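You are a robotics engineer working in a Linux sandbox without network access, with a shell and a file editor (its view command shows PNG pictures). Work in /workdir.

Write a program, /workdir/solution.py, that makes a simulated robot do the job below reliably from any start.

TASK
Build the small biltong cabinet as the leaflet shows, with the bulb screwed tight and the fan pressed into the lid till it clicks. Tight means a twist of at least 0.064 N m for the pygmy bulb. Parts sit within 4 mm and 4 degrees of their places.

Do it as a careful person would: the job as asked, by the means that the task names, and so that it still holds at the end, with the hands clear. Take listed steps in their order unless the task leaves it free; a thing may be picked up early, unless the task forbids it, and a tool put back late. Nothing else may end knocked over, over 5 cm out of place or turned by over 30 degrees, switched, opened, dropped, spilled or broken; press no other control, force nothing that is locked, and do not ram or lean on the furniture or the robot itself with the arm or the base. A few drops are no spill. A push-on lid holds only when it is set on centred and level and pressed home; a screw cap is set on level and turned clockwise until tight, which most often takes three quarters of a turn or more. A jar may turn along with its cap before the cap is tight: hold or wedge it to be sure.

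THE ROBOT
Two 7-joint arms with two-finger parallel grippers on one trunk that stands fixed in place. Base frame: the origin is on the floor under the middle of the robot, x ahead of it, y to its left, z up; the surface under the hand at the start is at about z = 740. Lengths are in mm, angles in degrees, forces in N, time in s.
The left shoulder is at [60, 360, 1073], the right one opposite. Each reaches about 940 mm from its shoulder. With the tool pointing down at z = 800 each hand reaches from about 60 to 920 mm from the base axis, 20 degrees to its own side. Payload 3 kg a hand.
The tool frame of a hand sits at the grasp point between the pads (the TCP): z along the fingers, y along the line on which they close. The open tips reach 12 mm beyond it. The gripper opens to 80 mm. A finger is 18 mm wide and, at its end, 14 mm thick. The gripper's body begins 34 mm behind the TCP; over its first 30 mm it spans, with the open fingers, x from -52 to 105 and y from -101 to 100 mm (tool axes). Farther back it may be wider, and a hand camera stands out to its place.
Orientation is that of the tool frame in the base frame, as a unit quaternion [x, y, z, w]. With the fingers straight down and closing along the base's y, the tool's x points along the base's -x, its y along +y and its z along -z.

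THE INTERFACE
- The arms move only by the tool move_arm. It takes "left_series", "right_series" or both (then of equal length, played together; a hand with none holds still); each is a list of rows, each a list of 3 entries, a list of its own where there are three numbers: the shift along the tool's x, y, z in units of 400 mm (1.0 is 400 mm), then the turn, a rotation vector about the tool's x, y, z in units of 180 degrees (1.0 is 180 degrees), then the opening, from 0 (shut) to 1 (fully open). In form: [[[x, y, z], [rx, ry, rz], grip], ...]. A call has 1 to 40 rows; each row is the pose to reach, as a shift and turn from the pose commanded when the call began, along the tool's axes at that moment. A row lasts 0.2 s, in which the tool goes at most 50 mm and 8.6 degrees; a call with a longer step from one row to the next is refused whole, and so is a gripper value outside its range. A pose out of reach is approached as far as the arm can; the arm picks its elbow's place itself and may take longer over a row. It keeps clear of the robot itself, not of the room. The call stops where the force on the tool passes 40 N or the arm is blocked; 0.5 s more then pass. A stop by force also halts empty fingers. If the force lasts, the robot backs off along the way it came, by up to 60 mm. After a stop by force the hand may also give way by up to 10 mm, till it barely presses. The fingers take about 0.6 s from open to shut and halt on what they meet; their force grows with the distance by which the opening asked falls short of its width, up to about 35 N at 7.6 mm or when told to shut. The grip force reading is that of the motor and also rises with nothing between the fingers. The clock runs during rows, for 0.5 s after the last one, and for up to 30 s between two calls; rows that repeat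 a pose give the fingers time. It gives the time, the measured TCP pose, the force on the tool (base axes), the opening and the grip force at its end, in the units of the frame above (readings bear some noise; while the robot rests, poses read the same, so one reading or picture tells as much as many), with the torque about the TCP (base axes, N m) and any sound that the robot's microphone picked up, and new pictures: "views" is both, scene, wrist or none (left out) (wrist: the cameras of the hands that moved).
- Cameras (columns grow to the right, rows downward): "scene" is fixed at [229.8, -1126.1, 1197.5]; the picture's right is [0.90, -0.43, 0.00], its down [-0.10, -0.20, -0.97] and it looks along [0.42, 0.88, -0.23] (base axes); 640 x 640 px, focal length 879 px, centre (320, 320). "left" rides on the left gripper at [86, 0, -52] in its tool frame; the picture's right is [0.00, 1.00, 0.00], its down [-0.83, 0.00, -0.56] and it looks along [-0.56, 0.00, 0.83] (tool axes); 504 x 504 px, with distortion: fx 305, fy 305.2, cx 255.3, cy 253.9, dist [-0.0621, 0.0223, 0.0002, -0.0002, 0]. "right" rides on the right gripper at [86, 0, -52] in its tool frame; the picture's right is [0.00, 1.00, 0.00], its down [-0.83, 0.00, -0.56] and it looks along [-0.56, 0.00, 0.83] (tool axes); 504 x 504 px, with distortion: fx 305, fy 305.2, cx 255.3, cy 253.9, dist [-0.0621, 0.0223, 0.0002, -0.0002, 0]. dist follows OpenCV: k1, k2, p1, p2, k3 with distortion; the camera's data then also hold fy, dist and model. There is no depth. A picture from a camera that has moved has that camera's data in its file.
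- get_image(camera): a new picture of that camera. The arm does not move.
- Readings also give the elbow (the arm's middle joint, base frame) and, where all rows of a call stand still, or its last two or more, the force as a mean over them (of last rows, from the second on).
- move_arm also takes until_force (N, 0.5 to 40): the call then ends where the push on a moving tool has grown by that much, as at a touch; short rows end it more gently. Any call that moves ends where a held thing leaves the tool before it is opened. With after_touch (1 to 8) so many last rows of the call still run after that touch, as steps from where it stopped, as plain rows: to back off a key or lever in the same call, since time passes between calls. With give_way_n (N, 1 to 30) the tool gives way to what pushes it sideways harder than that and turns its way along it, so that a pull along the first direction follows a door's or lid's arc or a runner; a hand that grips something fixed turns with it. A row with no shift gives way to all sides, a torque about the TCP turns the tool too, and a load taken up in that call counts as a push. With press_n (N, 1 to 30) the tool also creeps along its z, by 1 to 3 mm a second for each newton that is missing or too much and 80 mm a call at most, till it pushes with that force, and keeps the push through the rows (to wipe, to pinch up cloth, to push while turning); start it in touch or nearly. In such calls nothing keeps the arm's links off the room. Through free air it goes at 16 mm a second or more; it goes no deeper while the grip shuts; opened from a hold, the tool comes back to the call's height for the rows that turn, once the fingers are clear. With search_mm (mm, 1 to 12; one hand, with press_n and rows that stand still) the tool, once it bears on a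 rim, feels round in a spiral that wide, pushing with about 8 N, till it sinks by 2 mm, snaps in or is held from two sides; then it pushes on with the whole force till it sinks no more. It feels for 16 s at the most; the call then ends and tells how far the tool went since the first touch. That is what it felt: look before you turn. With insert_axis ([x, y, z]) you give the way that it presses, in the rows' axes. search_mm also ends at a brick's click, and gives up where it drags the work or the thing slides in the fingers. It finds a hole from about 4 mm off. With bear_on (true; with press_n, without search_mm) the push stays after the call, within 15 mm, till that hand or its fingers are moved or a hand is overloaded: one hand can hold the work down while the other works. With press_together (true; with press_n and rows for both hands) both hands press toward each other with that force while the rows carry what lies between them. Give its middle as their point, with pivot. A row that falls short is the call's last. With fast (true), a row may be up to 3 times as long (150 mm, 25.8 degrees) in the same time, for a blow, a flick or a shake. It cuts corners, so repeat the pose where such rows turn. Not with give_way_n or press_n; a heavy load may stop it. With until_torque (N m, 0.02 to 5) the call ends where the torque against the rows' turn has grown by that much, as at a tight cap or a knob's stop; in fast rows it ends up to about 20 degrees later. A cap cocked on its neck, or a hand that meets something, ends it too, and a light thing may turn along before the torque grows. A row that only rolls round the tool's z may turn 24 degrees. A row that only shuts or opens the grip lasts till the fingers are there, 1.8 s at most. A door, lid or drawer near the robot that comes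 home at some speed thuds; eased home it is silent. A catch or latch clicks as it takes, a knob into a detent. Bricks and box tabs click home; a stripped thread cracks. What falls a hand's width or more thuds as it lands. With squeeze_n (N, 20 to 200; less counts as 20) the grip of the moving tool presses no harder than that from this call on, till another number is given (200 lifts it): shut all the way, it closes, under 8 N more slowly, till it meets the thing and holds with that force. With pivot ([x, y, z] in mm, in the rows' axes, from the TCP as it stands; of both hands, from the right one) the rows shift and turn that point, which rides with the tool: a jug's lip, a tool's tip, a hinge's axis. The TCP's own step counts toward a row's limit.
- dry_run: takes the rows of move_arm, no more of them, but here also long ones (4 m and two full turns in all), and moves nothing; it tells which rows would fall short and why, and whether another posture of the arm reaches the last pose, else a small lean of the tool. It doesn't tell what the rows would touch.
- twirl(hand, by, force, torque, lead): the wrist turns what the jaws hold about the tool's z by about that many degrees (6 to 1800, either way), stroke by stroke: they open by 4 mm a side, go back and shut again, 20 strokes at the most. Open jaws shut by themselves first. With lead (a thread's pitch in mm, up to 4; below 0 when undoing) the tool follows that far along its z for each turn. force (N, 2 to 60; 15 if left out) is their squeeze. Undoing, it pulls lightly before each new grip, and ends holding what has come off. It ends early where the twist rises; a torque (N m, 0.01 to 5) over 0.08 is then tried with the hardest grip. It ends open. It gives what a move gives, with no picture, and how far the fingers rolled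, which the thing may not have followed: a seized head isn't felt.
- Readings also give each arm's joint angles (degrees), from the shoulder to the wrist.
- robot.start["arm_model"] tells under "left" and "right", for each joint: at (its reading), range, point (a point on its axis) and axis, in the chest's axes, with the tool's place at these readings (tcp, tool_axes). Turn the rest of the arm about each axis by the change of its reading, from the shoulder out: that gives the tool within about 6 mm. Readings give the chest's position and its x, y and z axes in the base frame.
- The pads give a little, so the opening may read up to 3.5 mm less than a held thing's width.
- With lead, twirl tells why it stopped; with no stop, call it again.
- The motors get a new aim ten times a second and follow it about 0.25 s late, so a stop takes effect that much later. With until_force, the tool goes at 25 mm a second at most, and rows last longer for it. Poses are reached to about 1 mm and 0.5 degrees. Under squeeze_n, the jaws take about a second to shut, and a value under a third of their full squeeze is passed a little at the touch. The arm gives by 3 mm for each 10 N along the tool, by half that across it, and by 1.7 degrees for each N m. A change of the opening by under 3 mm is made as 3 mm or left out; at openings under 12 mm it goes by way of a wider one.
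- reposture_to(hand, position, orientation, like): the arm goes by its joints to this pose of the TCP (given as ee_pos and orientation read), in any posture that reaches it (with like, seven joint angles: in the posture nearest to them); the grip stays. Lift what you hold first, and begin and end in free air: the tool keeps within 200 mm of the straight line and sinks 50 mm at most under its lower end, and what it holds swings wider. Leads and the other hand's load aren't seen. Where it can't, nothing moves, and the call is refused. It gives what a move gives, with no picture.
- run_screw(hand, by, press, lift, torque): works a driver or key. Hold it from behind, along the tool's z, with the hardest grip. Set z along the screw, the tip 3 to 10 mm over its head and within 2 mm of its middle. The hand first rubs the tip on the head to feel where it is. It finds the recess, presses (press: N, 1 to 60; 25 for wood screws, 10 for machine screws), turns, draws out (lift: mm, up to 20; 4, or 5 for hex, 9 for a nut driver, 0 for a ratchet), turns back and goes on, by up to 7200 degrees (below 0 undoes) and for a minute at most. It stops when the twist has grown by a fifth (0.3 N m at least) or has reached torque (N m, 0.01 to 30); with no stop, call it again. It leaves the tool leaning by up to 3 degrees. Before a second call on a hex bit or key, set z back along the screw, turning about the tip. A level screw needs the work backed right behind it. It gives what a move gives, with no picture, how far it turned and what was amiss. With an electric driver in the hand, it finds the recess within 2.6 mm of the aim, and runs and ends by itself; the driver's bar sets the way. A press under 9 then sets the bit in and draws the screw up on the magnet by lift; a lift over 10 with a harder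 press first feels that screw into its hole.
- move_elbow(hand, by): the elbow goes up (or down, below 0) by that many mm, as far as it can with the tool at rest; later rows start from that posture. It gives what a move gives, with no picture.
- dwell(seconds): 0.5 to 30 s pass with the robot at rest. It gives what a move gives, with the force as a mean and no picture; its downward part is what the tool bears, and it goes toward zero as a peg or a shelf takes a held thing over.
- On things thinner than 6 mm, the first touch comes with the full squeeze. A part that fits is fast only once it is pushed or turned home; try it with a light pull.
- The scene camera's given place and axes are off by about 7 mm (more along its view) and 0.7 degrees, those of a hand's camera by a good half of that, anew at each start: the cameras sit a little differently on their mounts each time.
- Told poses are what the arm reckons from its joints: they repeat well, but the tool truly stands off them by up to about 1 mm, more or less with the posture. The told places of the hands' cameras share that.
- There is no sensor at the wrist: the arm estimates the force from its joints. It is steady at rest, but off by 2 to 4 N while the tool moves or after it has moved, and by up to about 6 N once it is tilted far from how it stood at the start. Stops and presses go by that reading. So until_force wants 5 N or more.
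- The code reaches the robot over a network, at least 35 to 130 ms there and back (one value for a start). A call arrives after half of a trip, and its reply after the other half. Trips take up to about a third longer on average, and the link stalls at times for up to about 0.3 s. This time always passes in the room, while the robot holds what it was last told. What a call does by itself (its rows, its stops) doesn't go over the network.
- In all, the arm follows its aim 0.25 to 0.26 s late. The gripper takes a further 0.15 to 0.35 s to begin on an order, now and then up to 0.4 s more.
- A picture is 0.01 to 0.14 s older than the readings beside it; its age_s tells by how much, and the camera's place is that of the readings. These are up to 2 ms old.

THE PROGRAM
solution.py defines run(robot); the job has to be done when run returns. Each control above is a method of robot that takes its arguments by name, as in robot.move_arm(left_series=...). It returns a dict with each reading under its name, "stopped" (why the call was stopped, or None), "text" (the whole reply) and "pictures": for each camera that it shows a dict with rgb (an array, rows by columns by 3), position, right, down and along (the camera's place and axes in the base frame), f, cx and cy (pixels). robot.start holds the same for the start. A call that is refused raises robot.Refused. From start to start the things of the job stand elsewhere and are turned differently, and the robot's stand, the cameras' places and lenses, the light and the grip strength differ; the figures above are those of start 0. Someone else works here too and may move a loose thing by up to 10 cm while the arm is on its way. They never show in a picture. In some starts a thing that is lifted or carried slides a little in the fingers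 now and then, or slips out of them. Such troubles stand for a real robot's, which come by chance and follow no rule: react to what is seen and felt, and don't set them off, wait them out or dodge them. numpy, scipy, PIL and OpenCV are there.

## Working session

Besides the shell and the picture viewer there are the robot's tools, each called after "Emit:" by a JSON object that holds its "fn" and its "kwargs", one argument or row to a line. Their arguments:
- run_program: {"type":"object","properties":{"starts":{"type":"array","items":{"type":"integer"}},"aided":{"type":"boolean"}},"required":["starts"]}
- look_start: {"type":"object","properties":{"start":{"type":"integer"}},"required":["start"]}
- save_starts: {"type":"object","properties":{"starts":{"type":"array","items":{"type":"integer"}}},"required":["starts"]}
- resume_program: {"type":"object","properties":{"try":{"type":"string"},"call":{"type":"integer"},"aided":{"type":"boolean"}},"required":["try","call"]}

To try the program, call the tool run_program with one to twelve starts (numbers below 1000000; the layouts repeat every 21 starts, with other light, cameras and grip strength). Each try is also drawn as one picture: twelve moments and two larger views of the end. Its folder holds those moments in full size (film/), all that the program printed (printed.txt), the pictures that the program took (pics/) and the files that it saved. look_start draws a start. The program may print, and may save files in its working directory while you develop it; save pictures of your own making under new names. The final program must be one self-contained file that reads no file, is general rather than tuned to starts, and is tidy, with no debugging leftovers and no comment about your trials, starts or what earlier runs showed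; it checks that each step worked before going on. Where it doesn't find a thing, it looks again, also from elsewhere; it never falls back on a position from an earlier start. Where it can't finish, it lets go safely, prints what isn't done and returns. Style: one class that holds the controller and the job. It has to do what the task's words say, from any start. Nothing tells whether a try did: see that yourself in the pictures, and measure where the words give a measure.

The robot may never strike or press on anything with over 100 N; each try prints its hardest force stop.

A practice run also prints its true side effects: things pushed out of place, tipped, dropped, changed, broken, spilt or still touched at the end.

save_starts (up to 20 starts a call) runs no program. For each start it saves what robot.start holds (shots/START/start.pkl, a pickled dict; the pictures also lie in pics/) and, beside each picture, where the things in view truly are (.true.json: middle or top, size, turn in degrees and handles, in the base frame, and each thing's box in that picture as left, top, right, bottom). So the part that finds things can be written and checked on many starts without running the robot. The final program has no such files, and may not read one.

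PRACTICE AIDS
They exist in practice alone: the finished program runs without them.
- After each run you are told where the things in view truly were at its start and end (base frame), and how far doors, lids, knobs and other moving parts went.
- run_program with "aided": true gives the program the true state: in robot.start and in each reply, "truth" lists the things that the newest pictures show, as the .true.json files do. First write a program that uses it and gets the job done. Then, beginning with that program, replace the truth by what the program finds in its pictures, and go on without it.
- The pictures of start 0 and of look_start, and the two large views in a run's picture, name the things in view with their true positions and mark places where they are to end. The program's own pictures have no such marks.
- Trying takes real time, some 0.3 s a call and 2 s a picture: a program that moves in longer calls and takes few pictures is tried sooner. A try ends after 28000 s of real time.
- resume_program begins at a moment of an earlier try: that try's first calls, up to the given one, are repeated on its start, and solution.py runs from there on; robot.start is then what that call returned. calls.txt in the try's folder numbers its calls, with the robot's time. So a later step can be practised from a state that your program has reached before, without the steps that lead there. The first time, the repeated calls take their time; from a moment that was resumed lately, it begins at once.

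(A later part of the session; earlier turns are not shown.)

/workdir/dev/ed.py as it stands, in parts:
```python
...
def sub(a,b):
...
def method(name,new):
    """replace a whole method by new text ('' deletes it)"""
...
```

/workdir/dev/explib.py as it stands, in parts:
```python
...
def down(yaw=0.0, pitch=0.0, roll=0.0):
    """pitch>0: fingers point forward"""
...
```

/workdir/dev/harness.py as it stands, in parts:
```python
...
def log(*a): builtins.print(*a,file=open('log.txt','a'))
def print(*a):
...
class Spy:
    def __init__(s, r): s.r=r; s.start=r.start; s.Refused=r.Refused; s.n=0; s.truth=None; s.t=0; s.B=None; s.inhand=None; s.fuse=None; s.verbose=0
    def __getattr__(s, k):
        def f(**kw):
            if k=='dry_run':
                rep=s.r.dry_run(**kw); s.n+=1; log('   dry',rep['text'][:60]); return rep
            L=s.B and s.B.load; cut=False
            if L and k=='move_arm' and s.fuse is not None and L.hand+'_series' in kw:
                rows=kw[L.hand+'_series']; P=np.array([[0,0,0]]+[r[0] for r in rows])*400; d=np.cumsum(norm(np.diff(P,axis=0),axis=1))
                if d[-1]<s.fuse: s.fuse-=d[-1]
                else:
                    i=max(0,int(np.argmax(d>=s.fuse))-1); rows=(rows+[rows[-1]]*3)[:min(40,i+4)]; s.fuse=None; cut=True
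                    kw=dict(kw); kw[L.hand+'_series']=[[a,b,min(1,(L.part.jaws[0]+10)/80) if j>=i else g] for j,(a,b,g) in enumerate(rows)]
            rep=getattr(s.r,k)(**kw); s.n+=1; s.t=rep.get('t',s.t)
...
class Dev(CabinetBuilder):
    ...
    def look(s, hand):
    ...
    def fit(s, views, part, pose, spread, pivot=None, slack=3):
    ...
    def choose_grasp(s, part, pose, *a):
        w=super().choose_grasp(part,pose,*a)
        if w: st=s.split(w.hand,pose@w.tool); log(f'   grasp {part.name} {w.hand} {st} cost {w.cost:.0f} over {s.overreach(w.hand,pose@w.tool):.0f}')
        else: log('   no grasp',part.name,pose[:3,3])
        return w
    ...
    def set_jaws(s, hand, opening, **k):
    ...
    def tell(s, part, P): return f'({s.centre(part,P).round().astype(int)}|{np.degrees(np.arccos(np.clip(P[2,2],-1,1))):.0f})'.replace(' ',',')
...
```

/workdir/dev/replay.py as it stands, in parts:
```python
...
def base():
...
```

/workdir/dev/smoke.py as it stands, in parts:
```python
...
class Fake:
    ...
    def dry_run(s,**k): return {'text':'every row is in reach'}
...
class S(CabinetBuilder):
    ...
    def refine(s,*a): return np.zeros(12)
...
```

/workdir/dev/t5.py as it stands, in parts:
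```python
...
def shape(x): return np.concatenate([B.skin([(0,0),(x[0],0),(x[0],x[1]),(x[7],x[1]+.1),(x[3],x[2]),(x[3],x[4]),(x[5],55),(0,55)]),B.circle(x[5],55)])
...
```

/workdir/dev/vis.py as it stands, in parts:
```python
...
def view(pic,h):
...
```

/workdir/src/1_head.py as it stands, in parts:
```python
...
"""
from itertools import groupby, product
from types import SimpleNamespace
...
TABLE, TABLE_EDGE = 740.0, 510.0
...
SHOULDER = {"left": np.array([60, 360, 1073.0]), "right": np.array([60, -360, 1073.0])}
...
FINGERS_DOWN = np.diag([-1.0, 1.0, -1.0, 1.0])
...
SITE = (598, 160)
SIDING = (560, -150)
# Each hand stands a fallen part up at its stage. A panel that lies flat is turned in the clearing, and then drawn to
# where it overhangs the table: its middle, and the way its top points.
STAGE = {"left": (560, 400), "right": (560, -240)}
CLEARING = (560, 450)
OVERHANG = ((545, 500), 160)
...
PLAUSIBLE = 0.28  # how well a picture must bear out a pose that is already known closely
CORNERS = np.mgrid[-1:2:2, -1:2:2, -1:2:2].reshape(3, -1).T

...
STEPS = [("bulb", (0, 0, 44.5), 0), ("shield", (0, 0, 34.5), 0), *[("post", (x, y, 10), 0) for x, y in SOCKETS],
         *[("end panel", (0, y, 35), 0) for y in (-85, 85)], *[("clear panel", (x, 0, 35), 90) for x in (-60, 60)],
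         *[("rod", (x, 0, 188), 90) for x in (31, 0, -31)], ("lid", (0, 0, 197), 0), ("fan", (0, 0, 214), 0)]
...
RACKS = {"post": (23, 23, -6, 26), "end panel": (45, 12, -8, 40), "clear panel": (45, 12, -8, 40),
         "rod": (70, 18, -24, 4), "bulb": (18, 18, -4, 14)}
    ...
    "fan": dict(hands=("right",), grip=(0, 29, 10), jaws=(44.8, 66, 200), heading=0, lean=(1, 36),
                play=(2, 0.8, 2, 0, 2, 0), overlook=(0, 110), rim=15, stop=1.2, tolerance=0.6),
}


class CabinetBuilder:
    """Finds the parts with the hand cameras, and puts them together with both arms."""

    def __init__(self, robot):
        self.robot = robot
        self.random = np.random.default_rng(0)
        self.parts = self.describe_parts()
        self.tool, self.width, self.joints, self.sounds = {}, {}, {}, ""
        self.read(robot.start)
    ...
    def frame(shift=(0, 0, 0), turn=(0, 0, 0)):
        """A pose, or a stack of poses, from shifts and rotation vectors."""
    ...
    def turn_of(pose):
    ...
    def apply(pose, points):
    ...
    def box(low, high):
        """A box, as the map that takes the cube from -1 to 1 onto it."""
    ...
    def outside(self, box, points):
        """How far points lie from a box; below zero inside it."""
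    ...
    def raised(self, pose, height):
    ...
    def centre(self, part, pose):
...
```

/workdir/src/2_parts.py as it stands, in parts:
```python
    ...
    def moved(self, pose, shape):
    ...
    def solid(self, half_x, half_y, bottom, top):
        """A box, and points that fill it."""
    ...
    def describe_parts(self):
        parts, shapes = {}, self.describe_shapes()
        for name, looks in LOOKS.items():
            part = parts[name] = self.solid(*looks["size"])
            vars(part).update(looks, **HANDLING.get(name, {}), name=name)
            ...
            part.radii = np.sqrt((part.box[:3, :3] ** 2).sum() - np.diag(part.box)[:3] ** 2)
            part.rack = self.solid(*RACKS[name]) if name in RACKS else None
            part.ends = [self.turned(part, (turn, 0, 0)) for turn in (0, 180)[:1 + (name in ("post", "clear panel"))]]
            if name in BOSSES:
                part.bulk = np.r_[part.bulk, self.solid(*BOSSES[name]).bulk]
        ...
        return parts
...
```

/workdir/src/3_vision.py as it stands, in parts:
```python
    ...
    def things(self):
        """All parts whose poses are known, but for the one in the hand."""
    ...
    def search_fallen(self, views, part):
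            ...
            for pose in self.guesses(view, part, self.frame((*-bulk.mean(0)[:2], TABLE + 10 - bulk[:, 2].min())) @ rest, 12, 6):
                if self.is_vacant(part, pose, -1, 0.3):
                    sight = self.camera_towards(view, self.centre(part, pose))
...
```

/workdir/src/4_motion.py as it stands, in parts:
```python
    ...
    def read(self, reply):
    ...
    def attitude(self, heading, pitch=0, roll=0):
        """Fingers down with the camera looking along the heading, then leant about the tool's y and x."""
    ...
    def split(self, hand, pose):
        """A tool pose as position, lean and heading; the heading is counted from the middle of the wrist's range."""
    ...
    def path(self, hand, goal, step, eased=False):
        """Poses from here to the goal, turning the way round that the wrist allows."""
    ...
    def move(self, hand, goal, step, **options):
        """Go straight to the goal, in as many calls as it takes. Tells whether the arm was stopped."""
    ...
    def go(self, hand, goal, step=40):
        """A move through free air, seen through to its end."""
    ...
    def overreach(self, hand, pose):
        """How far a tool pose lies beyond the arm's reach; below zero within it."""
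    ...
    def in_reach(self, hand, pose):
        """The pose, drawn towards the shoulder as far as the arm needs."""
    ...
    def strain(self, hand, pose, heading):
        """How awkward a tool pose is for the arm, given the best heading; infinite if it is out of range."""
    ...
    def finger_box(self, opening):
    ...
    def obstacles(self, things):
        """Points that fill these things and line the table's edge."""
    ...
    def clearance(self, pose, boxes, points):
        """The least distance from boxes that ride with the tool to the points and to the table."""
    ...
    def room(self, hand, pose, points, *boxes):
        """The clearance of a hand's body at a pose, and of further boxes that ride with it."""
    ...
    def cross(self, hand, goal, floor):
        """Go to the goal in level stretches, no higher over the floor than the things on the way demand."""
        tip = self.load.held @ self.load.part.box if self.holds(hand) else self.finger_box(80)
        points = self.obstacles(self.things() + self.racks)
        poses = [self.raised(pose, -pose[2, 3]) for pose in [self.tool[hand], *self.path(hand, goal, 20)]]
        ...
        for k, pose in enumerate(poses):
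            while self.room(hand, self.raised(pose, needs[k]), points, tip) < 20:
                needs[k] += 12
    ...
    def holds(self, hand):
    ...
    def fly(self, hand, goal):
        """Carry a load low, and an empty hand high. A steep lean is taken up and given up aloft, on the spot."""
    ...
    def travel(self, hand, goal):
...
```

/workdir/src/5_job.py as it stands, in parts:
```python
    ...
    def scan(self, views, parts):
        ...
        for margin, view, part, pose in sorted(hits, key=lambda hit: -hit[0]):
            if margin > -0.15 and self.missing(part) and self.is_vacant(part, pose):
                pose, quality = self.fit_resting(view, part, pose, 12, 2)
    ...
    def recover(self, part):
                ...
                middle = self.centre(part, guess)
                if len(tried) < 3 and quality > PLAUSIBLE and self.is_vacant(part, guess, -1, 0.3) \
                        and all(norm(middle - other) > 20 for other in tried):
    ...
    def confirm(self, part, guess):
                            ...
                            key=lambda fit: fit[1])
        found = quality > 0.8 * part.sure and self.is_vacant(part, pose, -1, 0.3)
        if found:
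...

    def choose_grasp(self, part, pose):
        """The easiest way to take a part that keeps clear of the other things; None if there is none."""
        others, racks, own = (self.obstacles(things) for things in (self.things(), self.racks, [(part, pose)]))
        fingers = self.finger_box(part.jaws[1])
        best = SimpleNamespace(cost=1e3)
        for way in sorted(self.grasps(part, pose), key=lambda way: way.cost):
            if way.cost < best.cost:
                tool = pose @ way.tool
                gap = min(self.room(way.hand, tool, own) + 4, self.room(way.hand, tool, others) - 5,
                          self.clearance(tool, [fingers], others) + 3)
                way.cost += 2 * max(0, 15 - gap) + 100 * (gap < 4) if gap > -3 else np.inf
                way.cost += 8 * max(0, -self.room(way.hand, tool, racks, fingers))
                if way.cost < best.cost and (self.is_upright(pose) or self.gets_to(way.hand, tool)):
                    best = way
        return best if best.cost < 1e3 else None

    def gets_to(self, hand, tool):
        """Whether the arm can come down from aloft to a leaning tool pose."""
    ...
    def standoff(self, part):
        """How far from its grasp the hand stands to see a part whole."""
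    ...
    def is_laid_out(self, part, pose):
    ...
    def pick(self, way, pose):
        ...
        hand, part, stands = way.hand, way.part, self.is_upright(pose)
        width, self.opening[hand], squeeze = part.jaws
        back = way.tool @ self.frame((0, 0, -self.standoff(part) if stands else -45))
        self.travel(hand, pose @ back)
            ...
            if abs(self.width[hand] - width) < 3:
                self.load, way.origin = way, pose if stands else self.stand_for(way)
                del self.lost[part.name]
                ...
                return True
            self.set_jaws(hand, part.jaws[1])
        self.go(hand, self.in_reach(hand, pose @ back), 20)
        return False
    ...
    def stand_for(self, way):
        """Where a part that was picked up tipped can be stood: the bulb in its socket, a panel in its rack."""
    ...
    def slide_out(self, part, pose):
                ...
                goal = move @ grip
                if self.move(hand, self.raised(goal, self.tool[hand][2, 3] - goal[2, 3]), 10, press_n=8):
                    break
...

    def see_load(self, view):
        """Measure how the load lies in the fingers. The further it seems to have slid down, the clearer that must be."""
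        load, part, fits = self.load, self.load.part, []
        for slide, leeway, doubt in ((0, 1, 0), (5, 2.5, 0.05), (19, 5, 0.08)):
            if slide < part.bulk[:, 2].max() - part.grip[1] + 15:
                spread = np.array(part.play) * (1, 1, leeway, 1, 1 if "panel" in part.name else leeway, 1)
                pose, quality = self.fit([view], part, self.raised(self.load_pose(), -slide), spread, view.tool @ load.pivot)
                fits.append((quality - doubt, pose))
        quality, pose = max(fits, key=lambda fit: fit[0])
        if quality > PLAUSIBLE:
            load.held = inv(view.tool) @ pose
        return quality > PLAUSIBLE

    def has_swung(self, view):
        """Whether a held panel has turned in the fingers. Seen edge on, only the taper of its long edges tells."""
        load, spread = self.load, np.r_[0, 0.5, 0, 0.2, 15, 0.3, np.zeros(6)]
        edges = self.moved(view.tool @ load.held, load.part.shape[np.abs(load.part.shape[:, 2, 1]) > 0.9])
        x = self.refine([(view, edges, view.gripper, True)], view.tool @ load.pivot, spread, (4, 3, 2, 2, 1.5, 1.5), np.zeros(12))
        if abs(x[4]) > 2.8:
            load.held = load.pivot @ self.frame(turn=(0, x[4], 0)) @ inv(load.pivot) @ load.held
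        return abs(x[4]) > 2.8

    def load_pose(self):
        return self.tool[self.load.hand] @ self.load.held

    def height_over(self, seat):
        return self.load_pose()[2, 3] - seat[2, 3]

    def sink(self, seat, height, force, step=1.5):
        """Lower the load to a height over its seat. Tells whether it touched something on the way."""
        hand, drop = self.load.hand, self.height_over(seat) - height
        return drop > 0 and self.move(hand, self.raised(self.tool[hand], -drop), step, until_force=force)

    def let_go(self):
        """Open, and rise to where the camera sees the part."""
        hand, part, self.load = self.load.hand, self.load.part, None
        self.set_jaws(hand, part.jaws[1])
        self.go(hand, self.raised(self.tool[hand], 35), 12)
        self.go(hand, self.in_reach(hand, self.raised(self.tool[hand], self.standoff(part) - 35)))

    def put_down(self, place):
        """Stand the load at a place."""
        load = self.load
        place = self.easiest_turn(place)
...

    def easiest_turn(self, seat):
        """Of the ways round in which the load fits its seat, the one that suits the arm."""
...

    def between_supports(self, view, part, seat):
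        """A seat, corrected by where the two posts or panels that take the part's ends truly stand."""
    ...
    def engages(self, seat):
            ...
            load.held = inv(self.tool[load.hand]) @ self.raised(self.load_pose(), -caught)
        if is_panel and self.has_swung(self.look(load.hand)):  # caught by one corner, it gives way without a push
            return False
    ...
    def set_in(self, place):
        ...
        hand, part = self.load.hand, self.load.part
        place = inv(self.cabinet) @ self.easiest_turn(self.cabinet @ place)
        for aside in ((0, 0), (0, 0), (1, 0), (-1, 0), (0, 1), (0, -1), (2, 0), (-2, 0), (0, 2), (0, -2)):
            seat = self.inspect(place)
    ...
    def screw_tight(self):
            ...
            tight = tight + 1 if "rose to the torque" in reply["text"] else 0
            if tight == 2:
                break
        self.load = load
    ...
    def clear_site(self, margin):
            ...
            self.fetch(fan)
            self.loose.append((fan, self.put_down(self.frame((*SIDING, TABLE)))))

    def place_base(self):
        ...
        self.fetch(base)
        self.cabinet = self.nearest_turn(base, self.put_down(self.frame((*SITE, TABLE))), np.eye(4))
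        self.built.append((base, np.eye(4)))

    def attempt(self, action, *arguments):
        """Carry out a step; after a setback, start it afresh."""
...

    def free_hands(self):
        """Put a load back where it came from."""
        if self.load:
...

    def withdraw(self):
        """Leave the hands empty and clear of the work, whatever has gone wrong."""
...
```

```bash
cd /workdir/dev && cp -r ../src ../src_031 && cat > p7.py <<'P'
from ed import *
sub('from itertools import groupby, product','from itertools import groupby, islice, product')
sub('''# Each hand stands a fallen part up at its stage. A panel that lies flat is turned in the clearing, and then drawn to
# where it overhangs the table: its middle, and the way its top points.
STAGE = {"left": (560, 400), "right": (560, -240)}
CLEARING''','''# Panels are carried along the open lane before the racks. One that lies flat is turned in the clearing, and then drawn
# to where it overhangs the table: its middle, and the way its top points.
LANE = ((660, 540), (650, 375))
CLEARING''')
sub('''overlook=(0, 110), rim=15, stop=1.2, tolerance=0.6),
}
''','''overlook=(0, 110), rim=15, stop=1.2, tolerance=0.6),
}
# Where else a stray part may be gripped, to be put down and taken again; the turn by which it yields to the jaws;
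# and the tilts at which it may be let go: it rights itself from the small ones, and lies at 90.
SPARE_GRIPS = {
    "post": ([(0, 0, z) for z in (165, 130, 97.5)], (0, 0, 20), (0, 90)),
    "rod": ([(x, 0, 0) for x in (-75, -45, 45, 75)], (20, 0, 0), (0,)),
    "shield": ([(0, 0, 55), (0, 0, 40)], (0, 0, 0), (0, 15, 90)),
    "bulb": ([(0, 0, 36)], (0, 0, 0), (90,)),
    "fan": ([(0, 0, 16)], (0, 0, 0), (0, 15, 30, 45, 90)),
}
''')
sub('''            part.rack = self.solid(*RACKS[name]) if name in RACKS else None
''','''            part.rack = self.solid(*RACKS[name]) if name in RACKS else None
            part.spare_spots, part.yielding, part.tilts = SPARE_GRIPS.get(name, ([], (0, 0, 0), (0,)))
''')
method('is_vacant','''
    def is_vacant(self, part, pose, touching=False):
        """Whether a part at a pose keeps clear of all known things, or at least does no more than touch them."""
        shrink, margin, share = (0.4, -1, 0.3) if touching else (0, 6, 0.1)
        bulk = self.apply(pose, part.bulk + shrink * (part.box[:3, 3] - part.bulk))
        return all(np.mean(self.outside(at @ other.box, bulk) < max(margin, 7 - min(other.size[:2]))) < share
                   for other, at in self.things())
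''')
sub('if self.is_vacant(part, pose, -1, 0.3):','if self.is_vacant(part, pose, touching=True):')
sub('self.is_vacant(part, guess, -1, 0.3)','self.is_vacant(part, guess, touching=True)')
sub('and self.is_vacant(part, pose, -1, 0.3)','and self.is_vacant(part, pose, touching=True)')
sub('''        tip = self.load.held @ self.load.part.box if self.holds(hand) else self.finger_box(80)
''','''        tip, sag = (self.load.held @ self.load.part.box, 12) if self.holds(hand) else (self.finger_box(80), 0)
''')
sub('while self.room(hand, self.raised(pose, needs[k]), points, tip) < 20:','while self.room(hand, self.raised(pose, needs[k] - sag), points, tip) < 20:')
method('grasps','''
    def grips(self, part, stray):
        """Where a part may be gripped, the hand's pitch, the turn by which the part yields, and if it is a spare grip."""
        offset, height, _ = part.grip
        axis, most = part.lean
        for lean in np.linspace(-most, most, 2 * (most // 3) + 1):
            yield (-offset, 0, height), lean * axis, (lean * (1 - axis), 0, 0), False
        turns = np.unique(np.outer((-1, 0, 1), part.yielding), axis=0)
        yield from product(part.spare_spots * stray, range(-100, 101, 10), turns, [True])

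    def grasps(self, part, pose):
        """The ways to take a part, each with a cost. Spare grips cost more, as the part must then be taken again."""
        grips = list(self.grips(part, not self.is_laid_out(part, pose)))
        for end, heading, (spot, pitch, turn, regrip) in product(part.ends, range(0, 360, part.grip[2]), grips):
            pivot = self.frame(turn=(0, 0, heading)) @ self.frame(spot)
            tool = end @ pivot @ self.frame(turn=turn) @ self.attitude(0, pitch)
            if (pose @ tool)[2, 2] > 0.1:
                continue
            lowest = self.apply(pose @ tool @ self.finger_box(part.jaws[0]), CORNERS)[:, 2].min()
            back = self.frame((0, 0, -np.clip(max(TABLE + 1 - lowest, 4 * regrip), 0, 9) * (lowest > TABLE - 12)))
            held = inv(pivot @ self.attitude(0, pitch) @ back)
            cost = (20 + 0.6 * abs(pitch + 10) + 0.2 * norm(spot - np.array(part.spare_spots[0]))) if regrip else 0
            for hand in SHOULDER:
                foreign = 8 * part.hands.index(hand) if hand in part.hands else 30 if regrip else 150
                yield SimpleNamespace(
                    part=part, hand=hand, tool=tool @ back, held=held, pivot=held @ pivot, regrip=regrip,
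                    opening=min(part.jaws[1], part.jaws[0] + 12) if regrip else part.jaws[1],
                    heading=0 if regrip else part.heading,
                    cost=cost + foreign + norm(turn) * (0.5 if regrip else 2) + self.strain(hand, pose @ tool, part.heading))
''')
method('choose_grasp','''
    def choose_grasp(self, part, pose):
        """The easiest way to take a part that keeps clear of the other things; None if there is none."""
        others, racks, own = (self.obstacles(things) for things in (self.things(), self.racks, [(part, pose)]))
        best = SimpleNamespace(cost=1e3)
        for way in sorted(self.grasps(part, pose), key=lambda way: way.cost):
            tool, fingers = pose @ way.tool, self.finger_box(way.opening)
            if way.cost < best.cost and self.room(way.hand, tool, own) > -7:
                gap = min(self.room(way.hand, tool, own) + 4, self.room(way.hand, tool, others) - 5,
                          self.clearance(tool, [fingers], others) + 3)
                way.cost += 2 * max(0, 15 - gap) + 100 * (gap < 4) if gap > -3 else np.inf
                way.cost += 8 * max(0, -self.room(way.hand, tool, racks, fingers))
                if way.cost < best.cost and (self.is_laid_out(part, pose) or self.gets_to(way.hand, tool)):
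                    best = way
        return best if best.cost < 1e3 else None
''')
sub('''        width, self.opening[hand], squeeze = part.jaws
''','''        (width, _, squeeze), self.opening[hand] = part.jaws, way.opening
''')
sub('''way, pose if stands else self.stand_for(way)''','''way, pose if stands and not way.regrip else None''')
sub('''            self.set_jaws(hand, part.jaws[1])
        self.go(hand, self.in_reach(hand, pose @ back), 20)''','''            self.set_jaws(hand, way.opening)
        self.go(hand, self.in_reach(hand, pose @ back), 20)''')
method('stand_for','')
sub('''                if self.move(hand, self.raised(goal, self.tool[hand][2, 3] - goal[2, 3]), 10, press_n=8):''',
'''                step = 10 if middle[2] < TABLE + 5 else 2.5  # slowly enough for the push to follow it down a slope
                if self.move(hand, self.raised(goal, self.tool[hand][2, 3] - goal[2, 3]), step, press_n=10):''')
method('see_load','''
    def see_load(self, view):
        """Measure how the load lies in the fingers. The further it seems to have moved, the clearer that must be."""
        load, part, fits = self.load, self.load.part, []
        for guess, leeway, doubt in self.panel_guesses(view) if "panel" in part.name else self.slide_guesses():
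            spread = np.array(part.play) * (1, 1, leeway, 1, leeway, 1)
            pose, quality = self.fit([view], part, guess, spread, view.tool @ load.pivot)
            fits.append((quality - doubt, pose))
        quality, pose = max(fits, key=lambda fit: fit[0])
        if quality > PLAUSIBLE:
            load.held = inv(view.tool) @ pose
        return quality > PLAUSIBLE

    def slide_guesses(self):
        """Where the load may have slid to, how loosely that is known, and how much it is doubted."""
        part = self.load.part
        return [(self.raised(self.load_pose(), -slide), leeway, doubt)
                for slide, leeway, doubt in ((0, 1, 0), (5, 2.5, 0.05), (19, 5, 0.08))
                if slide < part.bulk[:, 2].max() - part.grip[1] + 15]

    def panel_guesses(self, view):
        """Where a held panel may have slid or swung to. Seen edge on, only the taper of its long edges tells."""
        part, pose, pivot = self.load.part, self.load_pose(), view.tool @ self.load.pivot
        edges = self.moved(pose, part.shape[np.abs(part.shape[:, 2, 1]) > 0.9])
        guesses = [(pose, 1, 0)]
        for slide, swing in product((0, 12, 24), (0, 15)):
            spread, start = np.r_[0, 0.5, 25, 0.2, swing, 0.3, np.zeros(6)], -slide * np.eye(12)[2]
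            x = self.refine([(view, edges, view.gripper, True)], pivot, spread, (5, 4, 3, 2, 2, 1.5, 1.5), start)
            if abs(x[4]) > SWUNG if swing else abs(x[2]) > 2:
                guess = pivot @ self.frame((0, 0, x[2]), (0, x[4], 0)) @ inv(pivot) @ pose
                guesses.append((guess, 1, 0.03 * (abs(x[2]) > 4) + 0.03 * (swing > 0)))
        return guesses
''')
method('has_swung','''
    def has_swung(self):
        """Whether the load has turned in the fingers since it was last seen."""
        before = self.load.held
        self.see_load(self.look(self.load.hand))
        return norm(self.turn_of(inv(before) @ self.load.held)) > SWUNG
''')
sub('self.has_swung(self.look(load.hand)):','self.has_swung():')
sub('CORNERS = ','SWUNG = 2.5  # a turn in the fingers that shows beyond doubt\nCORNERS = ')
method('let_go','''
    def let_go(self):
        """Open, draw the fingers off, and rise to where the camera sees the part."""
        (hand, part, sideways), self.load = (self.load.hand, self.load.part, self.load.regrip), None
        self.set_jaws(hand, part.jaws[1])
        if sideways:
            self.go(hand, self.tool[hand] @ self.frame((0, 0, -part.size[1] - 15)), 12)
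        self.go(hand, self.raised(self.tool[hand], 35), 12)
        self.go(hand, self.in_reach(hand, self.raised(self.tool[hand], self.standoff(part) - 35)))
''')
method('put_down','''
    def lower_to(self, place):
        """Carry the load to a place and lower it till it rests. Tells whether it got all the way down."""
        load = self.load
        self.travel(load.hand, self.raised(place, 40) @ inv(load.held))
        self.see_load(self.look(load.hand))
        self.go(load.hand, self.raised(place, 40) @ inv(load.held), 15)
        for force in (7, 12):
            self.sink(place, 12, force, 4) or self.sink(place, -10, force)
            if self.height_over(place) < 12:
                return True
        return False

    def put_down(self, spot):
        """Stand the load at a spot of the table. Tells its pose."""
        place = self.easiest_turn(self.frame((*spot, TABLE)))
        if not self.lower_to(place):
            raise RuntimeError(f"something is in the way of the {self.load.part.name}")
        self.let_go()
        return place

    def free_hands(self):
        """Put a load down: back where it stood, in its rack or socket, or on free table and as upright as may be."""
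        if not self.load:
            return
        part, origin = self.load.part, self.load.origin
        homes = [pose for rack, pose in self.racks if rack is part.rack and part.name != "post" and self.is_vacant(part, pose)]
        if part.name == "bulb":
            homes = [self.raised(self.cabinet, STEPS[0][1][2] + part.stop)]
        place = self.easiest([turned for home in (homes if origin is None else [origin]) for turned in self.turns(home)])
        for tilt in part.tilts:
            place = self.easiest(*self.free_places(tilt)) if place is None else place
        if place is None:
            raise RuntimeError(f"there is no room for the {part.name}")
        stands = self.lower_to(place) and place[2, 2] > 0.99
        self.let_go()
        if stands:
            self.loose.append((part, place))
        else:
            self.lost[part.name] = place

    def free_places(self, tilt):
        """Poses of the load on free table, tilted so that the hand leans less, and what speaks against each."""
        part, tool = self.load.part, inv(self.load.held)
        rest = min((self.frame(turn=tool[:3, 1] * turn) for turn in (tilt, -tilt)), key=lambda rest: (rest @ tool)[2, 2])
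        bulk = self.apply(rest, part.bulk)
        rest = self.frame((*-bulk.mean(0)[:2], TABLE - bulk[:, 2].min())) @ rest
        points = self.obstacles(self.things() + self.racks)
        places, costs = [], []
        for spot in np.mgrid[560:900:40, -240:660:40, :1].reshape(3, -1).T:
            gap = norm((points - spot)[:, :2], axis=1).min() - np.ptp(bulk[:, :2], axis=0).max() / 2
            far = self.overreach(part.hands[0], self.frame(spot + (0, 0, TABLE + part.grip[1])) @ FINGERS_DOWN) > -15
            for yaw in range(0, 360, 20) if gap > 35 else ():
                places.append(self.frame(spot, (0, 0, yaw)) @ rest)
                costs.append(0.03 * norm((spot - self.load_pose()[:3, 3])[:2]) + 0.3 * max(0, 70 - gap) + 100 * far)
        return places, costs

    def easiest(self, places, costs=0):
        """Of the places for the load, the one that suits the arm best; None if it has no room or reach at any."""
        load, points = self.load, self.obstacles(self.things() + self.racks)
        tools = [place @ inv(load.held) for place in places]
        costs = np.add([self.strain(load.hand, tool, load.heading) for tool in tools], costs)
        roomy = (k for k in np.argsort(costs) if costs[k] < np.inf and self.room(load.hand, tools[k], points) > 4)
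        return next((places[k] for k in islice(roomy, 80) if self.gets_to(load.hand, self.raised(tools[k], -20))), None)

    def turns(self, place):
        """The ways round in which the load fits a place."""
        return [place @ self.frame(turn=(0, 0, turn)) for turn in range(0, 360, self.load.part.symmetry or 10)]

    def easiest_turn(self, place):
        easiest = self.easiest(self.turns(place))
        if easiest is None:
            raise RuntimeError(f"the {self.load.part.name} can't be brought to its place as it is held")
        return easiest
''')
import re
s=open('/workdir/src/5_job.py').read()
i=s.index('    def easiest_turn(self, seat):'); j=s.index('    def between_supports'); s=s[:i]+s[j:]
i=s.index('    def free_hands(self):\n        """Put a load back'); j=s.index('    def withdraw'); s=s[:i]+s[j:]
open('/workdir/src/5_job.py','w').write(s)
sub('self.put_down(self.frame((*SIDING, TABLE)))','self.put_down(SIDING)')
sub('self.put_down(self.frame((*SITE, TABLE)))','self.put_down(SITE)')
sub('''        place = inv(self.cabinet) @ self.easiest_turn(self.cabinet @ place)
''','''        seat = self.easiest_turn(self.cabinet @ place)
        if "panel" in part.name and self.load.origin is not None:
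            for spot, pose in zip(LANE, (self.load_pose(), seat)):
                self.fly(hand, self.frame((*spot, self.load_pose()[2, 3]), self.turn_of(pose)) @ inv(self.load.held))
        place = inv(self.cabinet) @ seat
''')
sub('''            if tight == 2:
                break''','''            if tight == 2 or "on nothing" in reply["text"]:
                break''')
P
python3 p7.py && grep -rn "on nothing" ../runs/029_start3[13]/log.txt | head -2 | cut -c1-200
python3 - <<'P'
s=open('/workdir/dev/harness.py').read()
a=s.index('    def has_swung'); b=s.index('    def attempt')
s=s[:a]+'''    def has_swung(s):
        r=super().has_swung()
        if r: log('   SWUNG')
        return r
    def lower_to(s, place):
        L=s.load; log(f'   lower_to {L.part.name} {s.tell(L.part,place)} tool',s.split(L.hand,place@inv(L.held)).round()); return super().lower_to(place)
'''+s[b:]
s=s.replace("""rep=s.r.dry_run(**kw); s.n+=1; log('   dry',rep['text'][:60]); return rep""","""rep=s.r.dry_run(**kw); s.n+=1; s.dry+=1; return rep""").replace("s.verbose=0","s.verbose=0; s.dry=0")
s=s.replace("""cost {w.cost:.0f} over {s.overreach(w.hand,pose@w.tool):.0f}')""","""cost {w.cost:.0f} over {s.overreach(w.hand,pose@w.tool):.0f} dry {s.robot.dry}',*(['REGRIP',inv(w.held)[:3,3],s.split('left',inv(w.held))[3:5]] if w.regrip else []))""")
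open('/workdir/dev/harness.py','w').write(s)
P
cat > t30.py <<'P'
from replay import *
import glob,re,os
B=base(); cases=[]
for d in sorted(glob.glob('/workdir/runs/031_*')+glob.glob('/workdir/runs/029_*')+glob.glob('/workdir/runs/026_*')):
    for l in open(d+'/log.txt'):
        m=re.match(r'\s+v(\d+) (see_load \w+ panel|swung) .*err \[(.*?)\] tilt (\d+)',l)
        if m and ('026' not in d or int(m[4])>1): cases.append((os.path.basename(d),int(m[1]),int(m[4])))
E=[];t0=time.time()
for run,i,tilt in cases:
    try: v=load(B,run,i)
    except Exception as e: continue
    L=B.load; part=L.part; n={'end panel':'notched end panel','clear panel':'clear wide panel'}[part.name]
    if run=='031_start52' and i>52:
        if i>54: continue
        L.held=pickle.load(open(f'/workdir/runs/{run}/v052.pkl','rb'))['load']['held']
    c0=B.centre(part,B.load_pose()); t=min([t for t in v.truth if t['name']==n],key=lambda t:norm(c0-t['centre'])); h=L.held
    ok=B.see_load(v); P=B.load_pose(); e=B.centre(part,P)-t['centre']; tl=np.degrees(np.arccos(min(1,P[2,2]))); E.append(e[2])
    if norm(e)>4 or abs(tl-tilt)>1.8 or tilt>1 or not ok: print(run[:3],run[-2:],i,part.name[:3],ok,(c0-t['centre']).round(),'->',e.round(1),'tilt %d est %.1f turn %.1f'%(tilt,tl,norm(B.turn_of(inv(h)@L.held))))
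print(len(E),np.std(E),(time.time()-t0)/len(E))
P
python3 t30.py
```

```text
../runs/029_start31/log.txt:31:   [95] t=208 STOP the grip shut on nothing [596.0, 157.4, 832.9] 0.0 
../runs/029_start31/log.txt:32:   twirl 100.0 [596.0, 157.4, 832.9] the grip shut on nothing
029 22 64 cle True [ -0. -14.  -0.] -> [  0.4 -11.5  -6.8] tilt 0 est 0.2 turn 0.3
029 30 58 cle True [ -0. -14.  15.] -> [ -0.3 -14.5  14.3] tilt 11 est 0.3 turn 0.1
029 30 59 cle True [ -1. -15.  11.] -> [ -0.6 -14.4  10.8] tilt 10 est 0.2 turn 0.1
029 30 60 cle True [ -1. -14.  11.] -> [ -0.8 -15.1  12. ] tilt 10 est 0.6 turn 0.4
029 30 61 cle True [ -0. -16.  10.] -> [ -0.3 -17.3  11. ] tilt 10 est 0.3 turn 0.2
029 30 62 cle True [ -0. -17.   9.] -> [ -0.5 -17.2  10.9] tilt 10 est 0.1 turn 0.0
029 30 63 cle True [ -1. -18.   9.] -> [ -0.6 -17.3  12.1] tilt 10 est 0.3 turn 0.1
029 30 64 cle True [ -1. -18.   9.] -> [ -1.  -18.3   9.5] tilt 10 est 0.2 turn 0.0
029 30 65 cle True [ -1. -18.   9.] -> [ -0.7 -18.4   9.5] tilt 10 est 0.1 turn 0.0
029 30 66 cle True [ -1. -19.   8.] -> [ -0.9 -19.1   8.6] tilt 10 est 0.2 turn 0.2
029 30 67 cle True [ 0. 16.  8.] -> [ 0.1 15.5  7.9] tilt 7 est 1.1 turn 0.6
029 30 71 cle True [  1. -14.  14.] -> [ -0.  -13.3  14. ] tilt 11 est 0.4 turn 0.4
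029 30 72 cle True [ -0. -14.  11.] -> [ -0.6 -13.4  11.9] tilt 11 est 0.4 turn 0.4
029 30 73 cle True [ -0. -13.  12.] -> [ -0.5 -13.   11.5] tilt 11 est 0.3 turn 0.2
029 30 74 cle True [ -1. -15.  10.] -> [ -0.8 -15.2  11. ] tilt 10 est 0.2 turn 0.5
029 30 75 cle True [ -0. -15.   9.] -> [ -0.5 -16.   11.1] tilt 10 est 0.3 turn 0.1
029 30 76 cle True [ -1. -17.  10.] -> [ -0.9 -16.1  10.6] tilt 9 est 0.1 turn 0.3
029 30 77 cle True [ -1. -16.  10.] -> [ -0.6 -16.1  10.6] tilt 10 est 0.0 turn 0.1
029 30 78 cle True [ -0. -17.  10.] -> [ -0.1 -16.8  10.5] tilt 10 est 0.3 turn 0.2
029 30 79 cle True [ -1. -17.   8.] -> [ -0.6 -16.1  10.7] tilt 10 est 0.4 turn 0.1
029 30 80 cle True [ 1. 10.  6.] -> [0.8 8.9 0.6] tilt 4 est 0.9 turn 0.5
029 30 85 cle True [  0. -15.  14.] -> [ -0.4 -14.4  12.5] tilt 10 est 0.9 turn 0.9
029 30 86 cle True [ -0. -13.  10.] -> [ -0.3 -13.7  11.6] tilt 10 est 1.3 turn 0.9
029 30 87 cle True [ -0. -14.  10.] -> [ -0.4 -11.9  10. ] tilt 9 est 0.5 turn 0.2
029 30 88 cle True [ -0. -12.   9.] -> [ -0.2 -11.5   9.2] tilt 9 est 0.3 turn 0.3
029 30 89 cle True [ -0. -12.  10.] -> [ -0.5 -12.4  11.2] tilt 9 est 0.7 turn 0.5
029 30 90 cle True [ -0. -12.   9.] -> [ -0.3 -12.    9.9] tilt 9 est 0.8 turn 0.5
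029 30 91 cle True [ -1. -12.  10.] -> [ -1.  -14.1   8.4] tilt 8 est 0.2 turn 0.3
029 30 92 cle True [ -1. -13.   9.] -> [ -0.8 -13.2   9.8] tilt 8 est 0.4 turn 0.4
029 30 93 cle True [ -0. -14.   9.] -> [-0.  -4.7  0.7] tilt 8 est 8.6 turn 8.7
029 30 94 cle True [ 1. 10.  7.] -> [0.6 8.9 2.2] tilt 4 est 0.4 turn 0.8
029 38 58 cle True [-0. -2.  2.] -> [-0.4 -2.   1.4] tilt 2 est 0.3 turn 0.0
029 38 59 cle True [-0. -3.  3.] -> [-0.4 -2.3  2.2] tilt 2 est 0.0 turn 0.1
029 38 61 cle True [ 0. -3.  3.] -> [ 0.1 -2.   3.1] tilt 2 est 0.4 turn 0.2
029 38 64 cle True [-0. -2.  3.] -> [-0.  -1.7  2.5] tilt 2 est 0.5 turn 0.2
029 38 66 cle True [-0.  2.  2.] -> [-0.2  2.   1.6] tilt 2 est 0.3 turn 0.1
029 38 75 cle True [ -0. -15.  14.] -> [-0.2 -1.4 -0.6] tilt 10 est 9.8 turn 10.0
029 38 76 cle True [ -0. -10.   9.] -> [ -0.1 -10.8   9.9] tilt 7 est 0.1 turn 0.3
029 38 77 cle True [ -0. -11.   9.] -> [  0.1 -12.8   6.5] tilt 7 est 0.8 turn 0.8
029 38 78 cle True [  1. -12.   8.] -> [  0.2 -11.6   9.1] tilt 8 est 0.4 turn 0.2
029 38 79 cle True [  1. -12.   8.] -> [  1.1 -12.1   8.3] tilt 7 est 0.1 turn 0.2
029 38 80 cle True [  0. -11.   8.] -> [  0.5 -12.1   6.6] tilt 8 est 1.0 turn 0.7
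029 38 81 cle True [  0. -12.   8.] -> [ -0.1 -11.7   8.9] tilt 7 est 0.3 turn 0.1
029 38 82 cle True [  1. -12.   8.] -> [ 0.9 -9.5  2.5] tilt 7 est 3.0 turn 3.0
029 38 83 cle True [ -1. -12.   7.] -> [ -0.3 -11.9   7.1] tilt 7 est 0.4 turn 0.4
029 38 93 cle True [ -0. -15.  13.] -> [ -0.1 -14.8  12.7] tilt 10 est 0.0 turn 0.1
029 38 94 cle True [ -0. -14.  10.] -> [-0.2 -2.7 -2.7] tilt 10 est 9.2 turn 9.5
029 38 95 cle True [  0. -12.   8.] -> [  0.5 -10.    1.6] tilt 7 est 2.7 turn 2.8
029 38 96 cle True [  1. -12.   8.] -> [ 0.1 -1.1 -1.2] tilt 7 est 7.2 turn 7.3
029 38 97 cle True [  1. -11.   8.] -> [ 0.3 -0.6 -1. ] tilt 7 est 7.0 turn 7.1
029 38 98 cle True [  1. -12.   7.] -> [ 0.2 -1.1 -2. ] tilt 7 est 7.5 turn 7.6
029 38 99 cle True [  0. -12.   8.] -> [-0.2 -1.3 -1.8] tilt 7 est 7.5 turn 7.4
029 38 100 cle True [  0. -12.   8.] -> [  0.3 -11.5   8.7] tilt 8 est 0.5 turn 0.4
029 38 101 cle True [  0. -11.   8.] -> [  0.3 -11.3   8. ] tilt 7 est 0.3 turn 0.0
029 38 102 cle True [-1. 12.  7.] -> [-0.7  2.8 -1.5] tilt 7 est 8.7 turn 8.8
029 38 106 cle True [  0. -14.  13.] -> [  0.4 -13.9  12.7] tilt 10 est 0.4 turn 0.1
029 38 107 cle True [ -0. -10.   8.] -> [ -0.1 -10.8   9.1] tilt 8 est 0.3 turn 0.4
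029 38 108 cle True [  0. -12.   9.] -> [  0.5 -13.1   5.8] tilt 7 est 0.7 turn 1.0
029 38 109 cle True [  0. -12.   8.] -> [ -0.2 -11.4   9. ] tilt 7 est 0.1 turn 0.1
029 38 110 cle True [ -1. -11.   8.] -> [ -0.3 -11.5   8.1] tilt 7 est 0.3 turn 0.3
029 38 111 cle True [  0. -12.   8.] -> [  0.7 -12.4   5.5] tilt 7 est 0.9 turn 0.8
029 38 112 cle True [  1. -12.   7.] -> [  0.2 -11.8   7.7] tilt 7 est 0.3 turn 0.1
029 38 113 cle True [ -0. -11.   8.] -> [  0.5 -12.8   5.9] tilt 7 est 0.7 turn 0.7
029 38 114 cle True [  0. -13.   8.] -> [ -0.4 -12.    8.2] tilt 7 est 0.3 turn 0.2
029 38 115 cle True [-1. 11.  8.] -> [-0.4  2.4 -1.1] tilt 7 est 8.7 turn 8.8
031 52 53 end False [ 4. -4. 29.] -> [ 4.4 -4.2 28.8] tilt 3 est 0.5 turn 0.0
031 52 54 end True [-3. -1. 29.] -> [ 0.4  0.  -0.9] tilt 14 est 14.0 turn 0.5
202 4.685980593537393 0.2766295352784714
```

```bash
cd /workdir/dev && cat > t31.py <<'P'
from replay import *
import glob,re,os
B=base(); cases=[]
for d in sorted(glob.glob('/workdir/runs/031_*')+glob.glob('/workdir/runs/029_*')):
    for l in open(d+'/log.txt'):
        m=re.match(r'\s+v(\d+) (see_load \w+ panel|swung) .*err \[(.*?)\] tilt (\d+)',l)
        if m: cases.append((os.path.basename(d),int(m[1]),int(m[4])))
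def guesses(starts):
    def f(view):
        self=B; part, pose, pivot = self.load.part, self.load_pose(), view.tool @ self.load.pivot
        edges = self.moved(pose, part.shape[np.abs(part.shape[:, 2, 1]) > 0.9]); G=[(pose,1,0)]
        for z0,s0,zs,ss in starts:
            st=np.zeros(12); st[2]=-z0; st[4]=s0
            x = self.refine([(view, edges, view.gripper, True)], pivot, np.r_[0,0.5,zs,0.2,ss,0.3,np.zeros(6)], (5,4,3,2,2,1.5,1.5), st)
            if abs(x[4])>2.5 if ss else abs(x[2])>2:
                G.append((pivot @ self.frame((0,0,x[2]),(0,x[4],0)) @ inv(pivot) @ pose,1,0.03*(abs(x[2])>4)+0.03*(ss>0)))
        return G
    return f
Z=[(z,0,25,0) for z in (0,12,24)]
V={'a':Z+[(0,0,0,15)],'b':Z+[(0,s,4,15) for s in (-8,0,8)],'c':Z+[(0,s,25,15) for s in (-8,0,8)]}
R={k:[] for k in V}
for run,i,tilt in cases:
    v=load(B,run,i); L=B.load; part=L.part; n={'end panel':'notched end panel','clear panel':'clear wide panel'}[part.name]
    if run=='031_start52' and i>54: continue
    h=inv(B.frame((-part.grip[0],0,part.grip[1]))@B.attitude(0)); L.pivot=h@B.frame((-part.grip[0],0,part.grip[1]))
    for k,S in V.items():
        L.held=h; c0=B.centre(part,B.load_pose()); t=min([t for t in v.truth if t['name']==n],key=lambda t:norm(c0-t['centre']))
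        B.panel_guesses=guesses(S); ok=B.see_load(v); P=B.load_pose(); e=B.centre(part,P)-t['centre']; tl=np.degrees(np.arccos(min(1,P[2,2])))
        R[k].append((tilt,tl,norm(e),norm(c0-t['centre']),run[-2:],i))
for k,r in R.items():
    a=np.array([x[:4] for x in r]); sw=a[:,0]>3; ns=a[:,0]<2
    print(k,'swung',sw.sum(),'seen',(a[sw,1]>2.5).sum(),'good',(a[sw,2]<4.5).sum(),'| straight',ns.sum(),'false',(a[ns,1]>2.5).sum(),'bad',[(x[4],x[5],round(x[2])) for x in r if x[0]<2 and x[2]>4.5])
P
python3 t31.py
```

```text
a swung 60 seen 60 good 59 | straight 136 false 1 bad [('21', 62, 13), ('22', 64, 13), ('22', 65, 11)]
b swung 60 seen 60 good 59 | straight 136 false 0 bad [('21', 62, 13), ('22', 64, 13), ('22', 65, 14)]
c swung 60 seen 60 good 59 | straight 136 false 1 bad [('21', 62, 13), ('22', 64, 13), ('22', 65, 13)]
```

```bash
cd /workdir/dev && cat > p8.py <<'P'
from ed import *
method('panel_guesses','''
    def panel_guesses(self, view):
        """Where a held panel may have slid or swung to. Seen edge on, only the taper of its long edges tells."""
        part, pose, pivot = self.load.part, self.load_pose(), view.tool @ self.load.pivot
        sights = [(view, self.moved(pose, part.shape[np.abs(part.shape[:, 2, 1]) > 0.9]), view.gripper, True)]
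        slid, swung = np.r_[0, 0.5, 25, 0.2, 0, 0.3, np.zeros(6)], np.r_[0, 0.5, 4, 0.2, 15, 0.3, np.zeros(6)]
        guesses = [(pose, 1, 0)]
        for spread, k, least, starts in ((slid, 2, 2, (0, -12, -24)), (swung, 4, SWUNG, (0, -8, 8))):
            for start in starts:
                x = self.refine(sights, pivot, spread, (5, 4, 3, 2, 2, 1.5, 1.5), start * np.eye(12)[k])
                if abs(x[k]) > least:
                    guess = pivot @ self.frame((0, 0, x[2]), (0, x[4], 0)) @ inv(pivot) @ pose
                    guesses.append((guess, 1, 0.03 * (abs(x[2]) > 4) + 0.03 * (abs(x[4]) > SWUNG)))
        return guesses
''')
P
python3 p8.py; cat smoke.py | head -50; python3 smoke.py q 0 7 2>&1 | tail -5
```

```text
from t1 import *
class Fake:
    class Refused(Exception): pass
    def __init__(s,st):
        s.start=st; s.B=None; s.n=0; s.rows=0; s.worst=-99; s.roll=0
        s.T={h:CabinetBuilder.frame(st[h+'_ee_pos'],Rotation.from_quat(st[h+'_orientation']).as_rotvec(degrees=True)) for h in SHOULDER}; s.w={h:80 for h in SHOULDER}
        s.M={h:inv(s.T[h])@CabinetBuilder.camera_pose(CabinetBuilder,st['pictures'][h]) for h in SHOULDER}
    def rep(s,**k):
        r=dict(stopped='x' if k.get('until_force') and s.B.load and (s.T[s.B.load.hand]@s.B.load.held)[2,3]<(s.B.seatz-7) else None,text='rose to the torque',heard='snap')
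        for h in SHOULDER: r.update({h+'_ee_pos':s.T[h][:3,3].tolist(),h+'_orientation':Rotation.from_matrix(s.T[h][:3,:3]).as_quat().tolist(),h+'_gripper_width':s.w[h],h+'_joint angles':[0]*7})
        return r
    def move_arm(s,**k):
        h='left' if 'left_series' in k else 'right'; rows=k[h+'_series']; assert 1<=len(rows)<=40; json.dumps(k); s.n+=1; s.rows+=len(rows); T0=s.T[h]
        for d,r,g in rows:
            T=T0@s.B.frame(np.array(d)*400,np.array(r)*180); D=inv(s.T[h])@T
            assert norm(D[:3,3])<=50 and norm(s.B.turn_of(D))<=8.6,(D,h); assert 0<=g<=1
            s.T[h]=T; s.worst=max(s.worst,s.B.overreach(h,T)); s.roll=max(s.roll,abs(s.B.split(h,T)[5]-s.B.bearing(h,T)-ROLL_MIDDLE[h]))
        s.w[h]=g*80 if g>0 else s.B.cur.jaws[0]
        return s.rep(**k)
    def dry_run(s,**k): return {'text':'every row is in reach'}
    def twirl(s,**k): s.w[k['hand']]=41; return s.rep(**k)
    def get_image(s,camera):
        C=s.T[camera]@s.M[camera]; p=dict(s.start['pictures'][camera],position=C[:3,3],right=C[:3,0],down=C[:3,1],along=C[:3,2]); s.pics=getattr(s,'pics',0)+1; return {'pictures':{camera:p}}
class S(CabinetBuilder):
    def fit(s,views,part,pose,spread,pivot=None,slack=3):
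        view=views[-1]; n=len(s.outline(view,s.shape_at(part,pose),s.screens(view,part,pose))[0])
        if (V or n<25) and sys._getframe(2).f_code.co_name!="scan": print('   ',sys._getframe(1).f_code.co_name,part.name,n,s.split(view.hand,view.tool))
        return pose,1.
    seatz=0
    def slides_home(s,seat): s.seatz=seat[2,3]+s.load.part.stop; r=super().slides_home(seat); s.seatz=0; return r
    def refine(s,*a): return np.zeros(12)
    def search(s,view,part,height,count=1):
        return [(s.frame(t['centre'][:2]+[0],(0,0,t['yaw']+OFF.get(part.name,90)))@s.frame((0,0,height)),1.) for t in s.truth if NAMES.get(t['name'])==part.name]
    def fetch(s,part): s.cur=part; super().fetch(part); V and print('fetch',part.name,s.split(s.load.hand,s.tool[s.load.hand]))
    def quality(s,*a): return 1
    def choose_grasp(s,part,pose):
        w=super().choose_grasp(part,pose)
        if part.name in('base','shield','lid','fan') or not w or w.cost>60: s.log.append(f"{part.name}:"+(f"{w.hand[0]}{s.split(w.hand,pose@w.tool)[5]:.0f}/{norm(s.split(w.hand,pose@w.tool)[3:5]):.0f}/c{w.cost:.0f}" if w else 'NONE'))
        return w
OFF={'rod':0,'end panel':0,'clear panel':0}
V=sys.argv[1]=='v'
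for k in map(int,sys.argv[2:]):
    st=pickle.load(open(f'/workdir/shots/{k}/start.pkl','rb')); R=Fake(st); B=R.B=S(R); B.log=[]
    B.truth=json.load(open(f'/workdir/shots/{k}/pics/000_scene.true.json'))['things']
    t0=time.time(); B.build(); print(k,R.n,R.rows,R.pics,'over %.0f roll %.0f'%(R.worst,R.roll),'%.0fs'%(time.time()-t0),*B.log)
The cabinet is built.
0 419 2928 80 over 2 roll 138 12s base:l-9/0/c0 shield:r205/42/c27 fan:r29/0/c0 rod:r90/0/c72 rod:r90/0/c69 lid:r195/21/c12 fan:r20/0/c0
    between_supports end panel 15 [ 598.   140.  1050.5    0.    -0.    90. ]
The cabinet is built.
7 421 2928 80 over 2 roll 134 13s fan:r-48/0/c9 base:l-17/0/c0 shield:r202/33/c18 rod:r90/0/c72 rod:r90/0/c69 lid:r190/21/c11 fan:r20/0/c0
```

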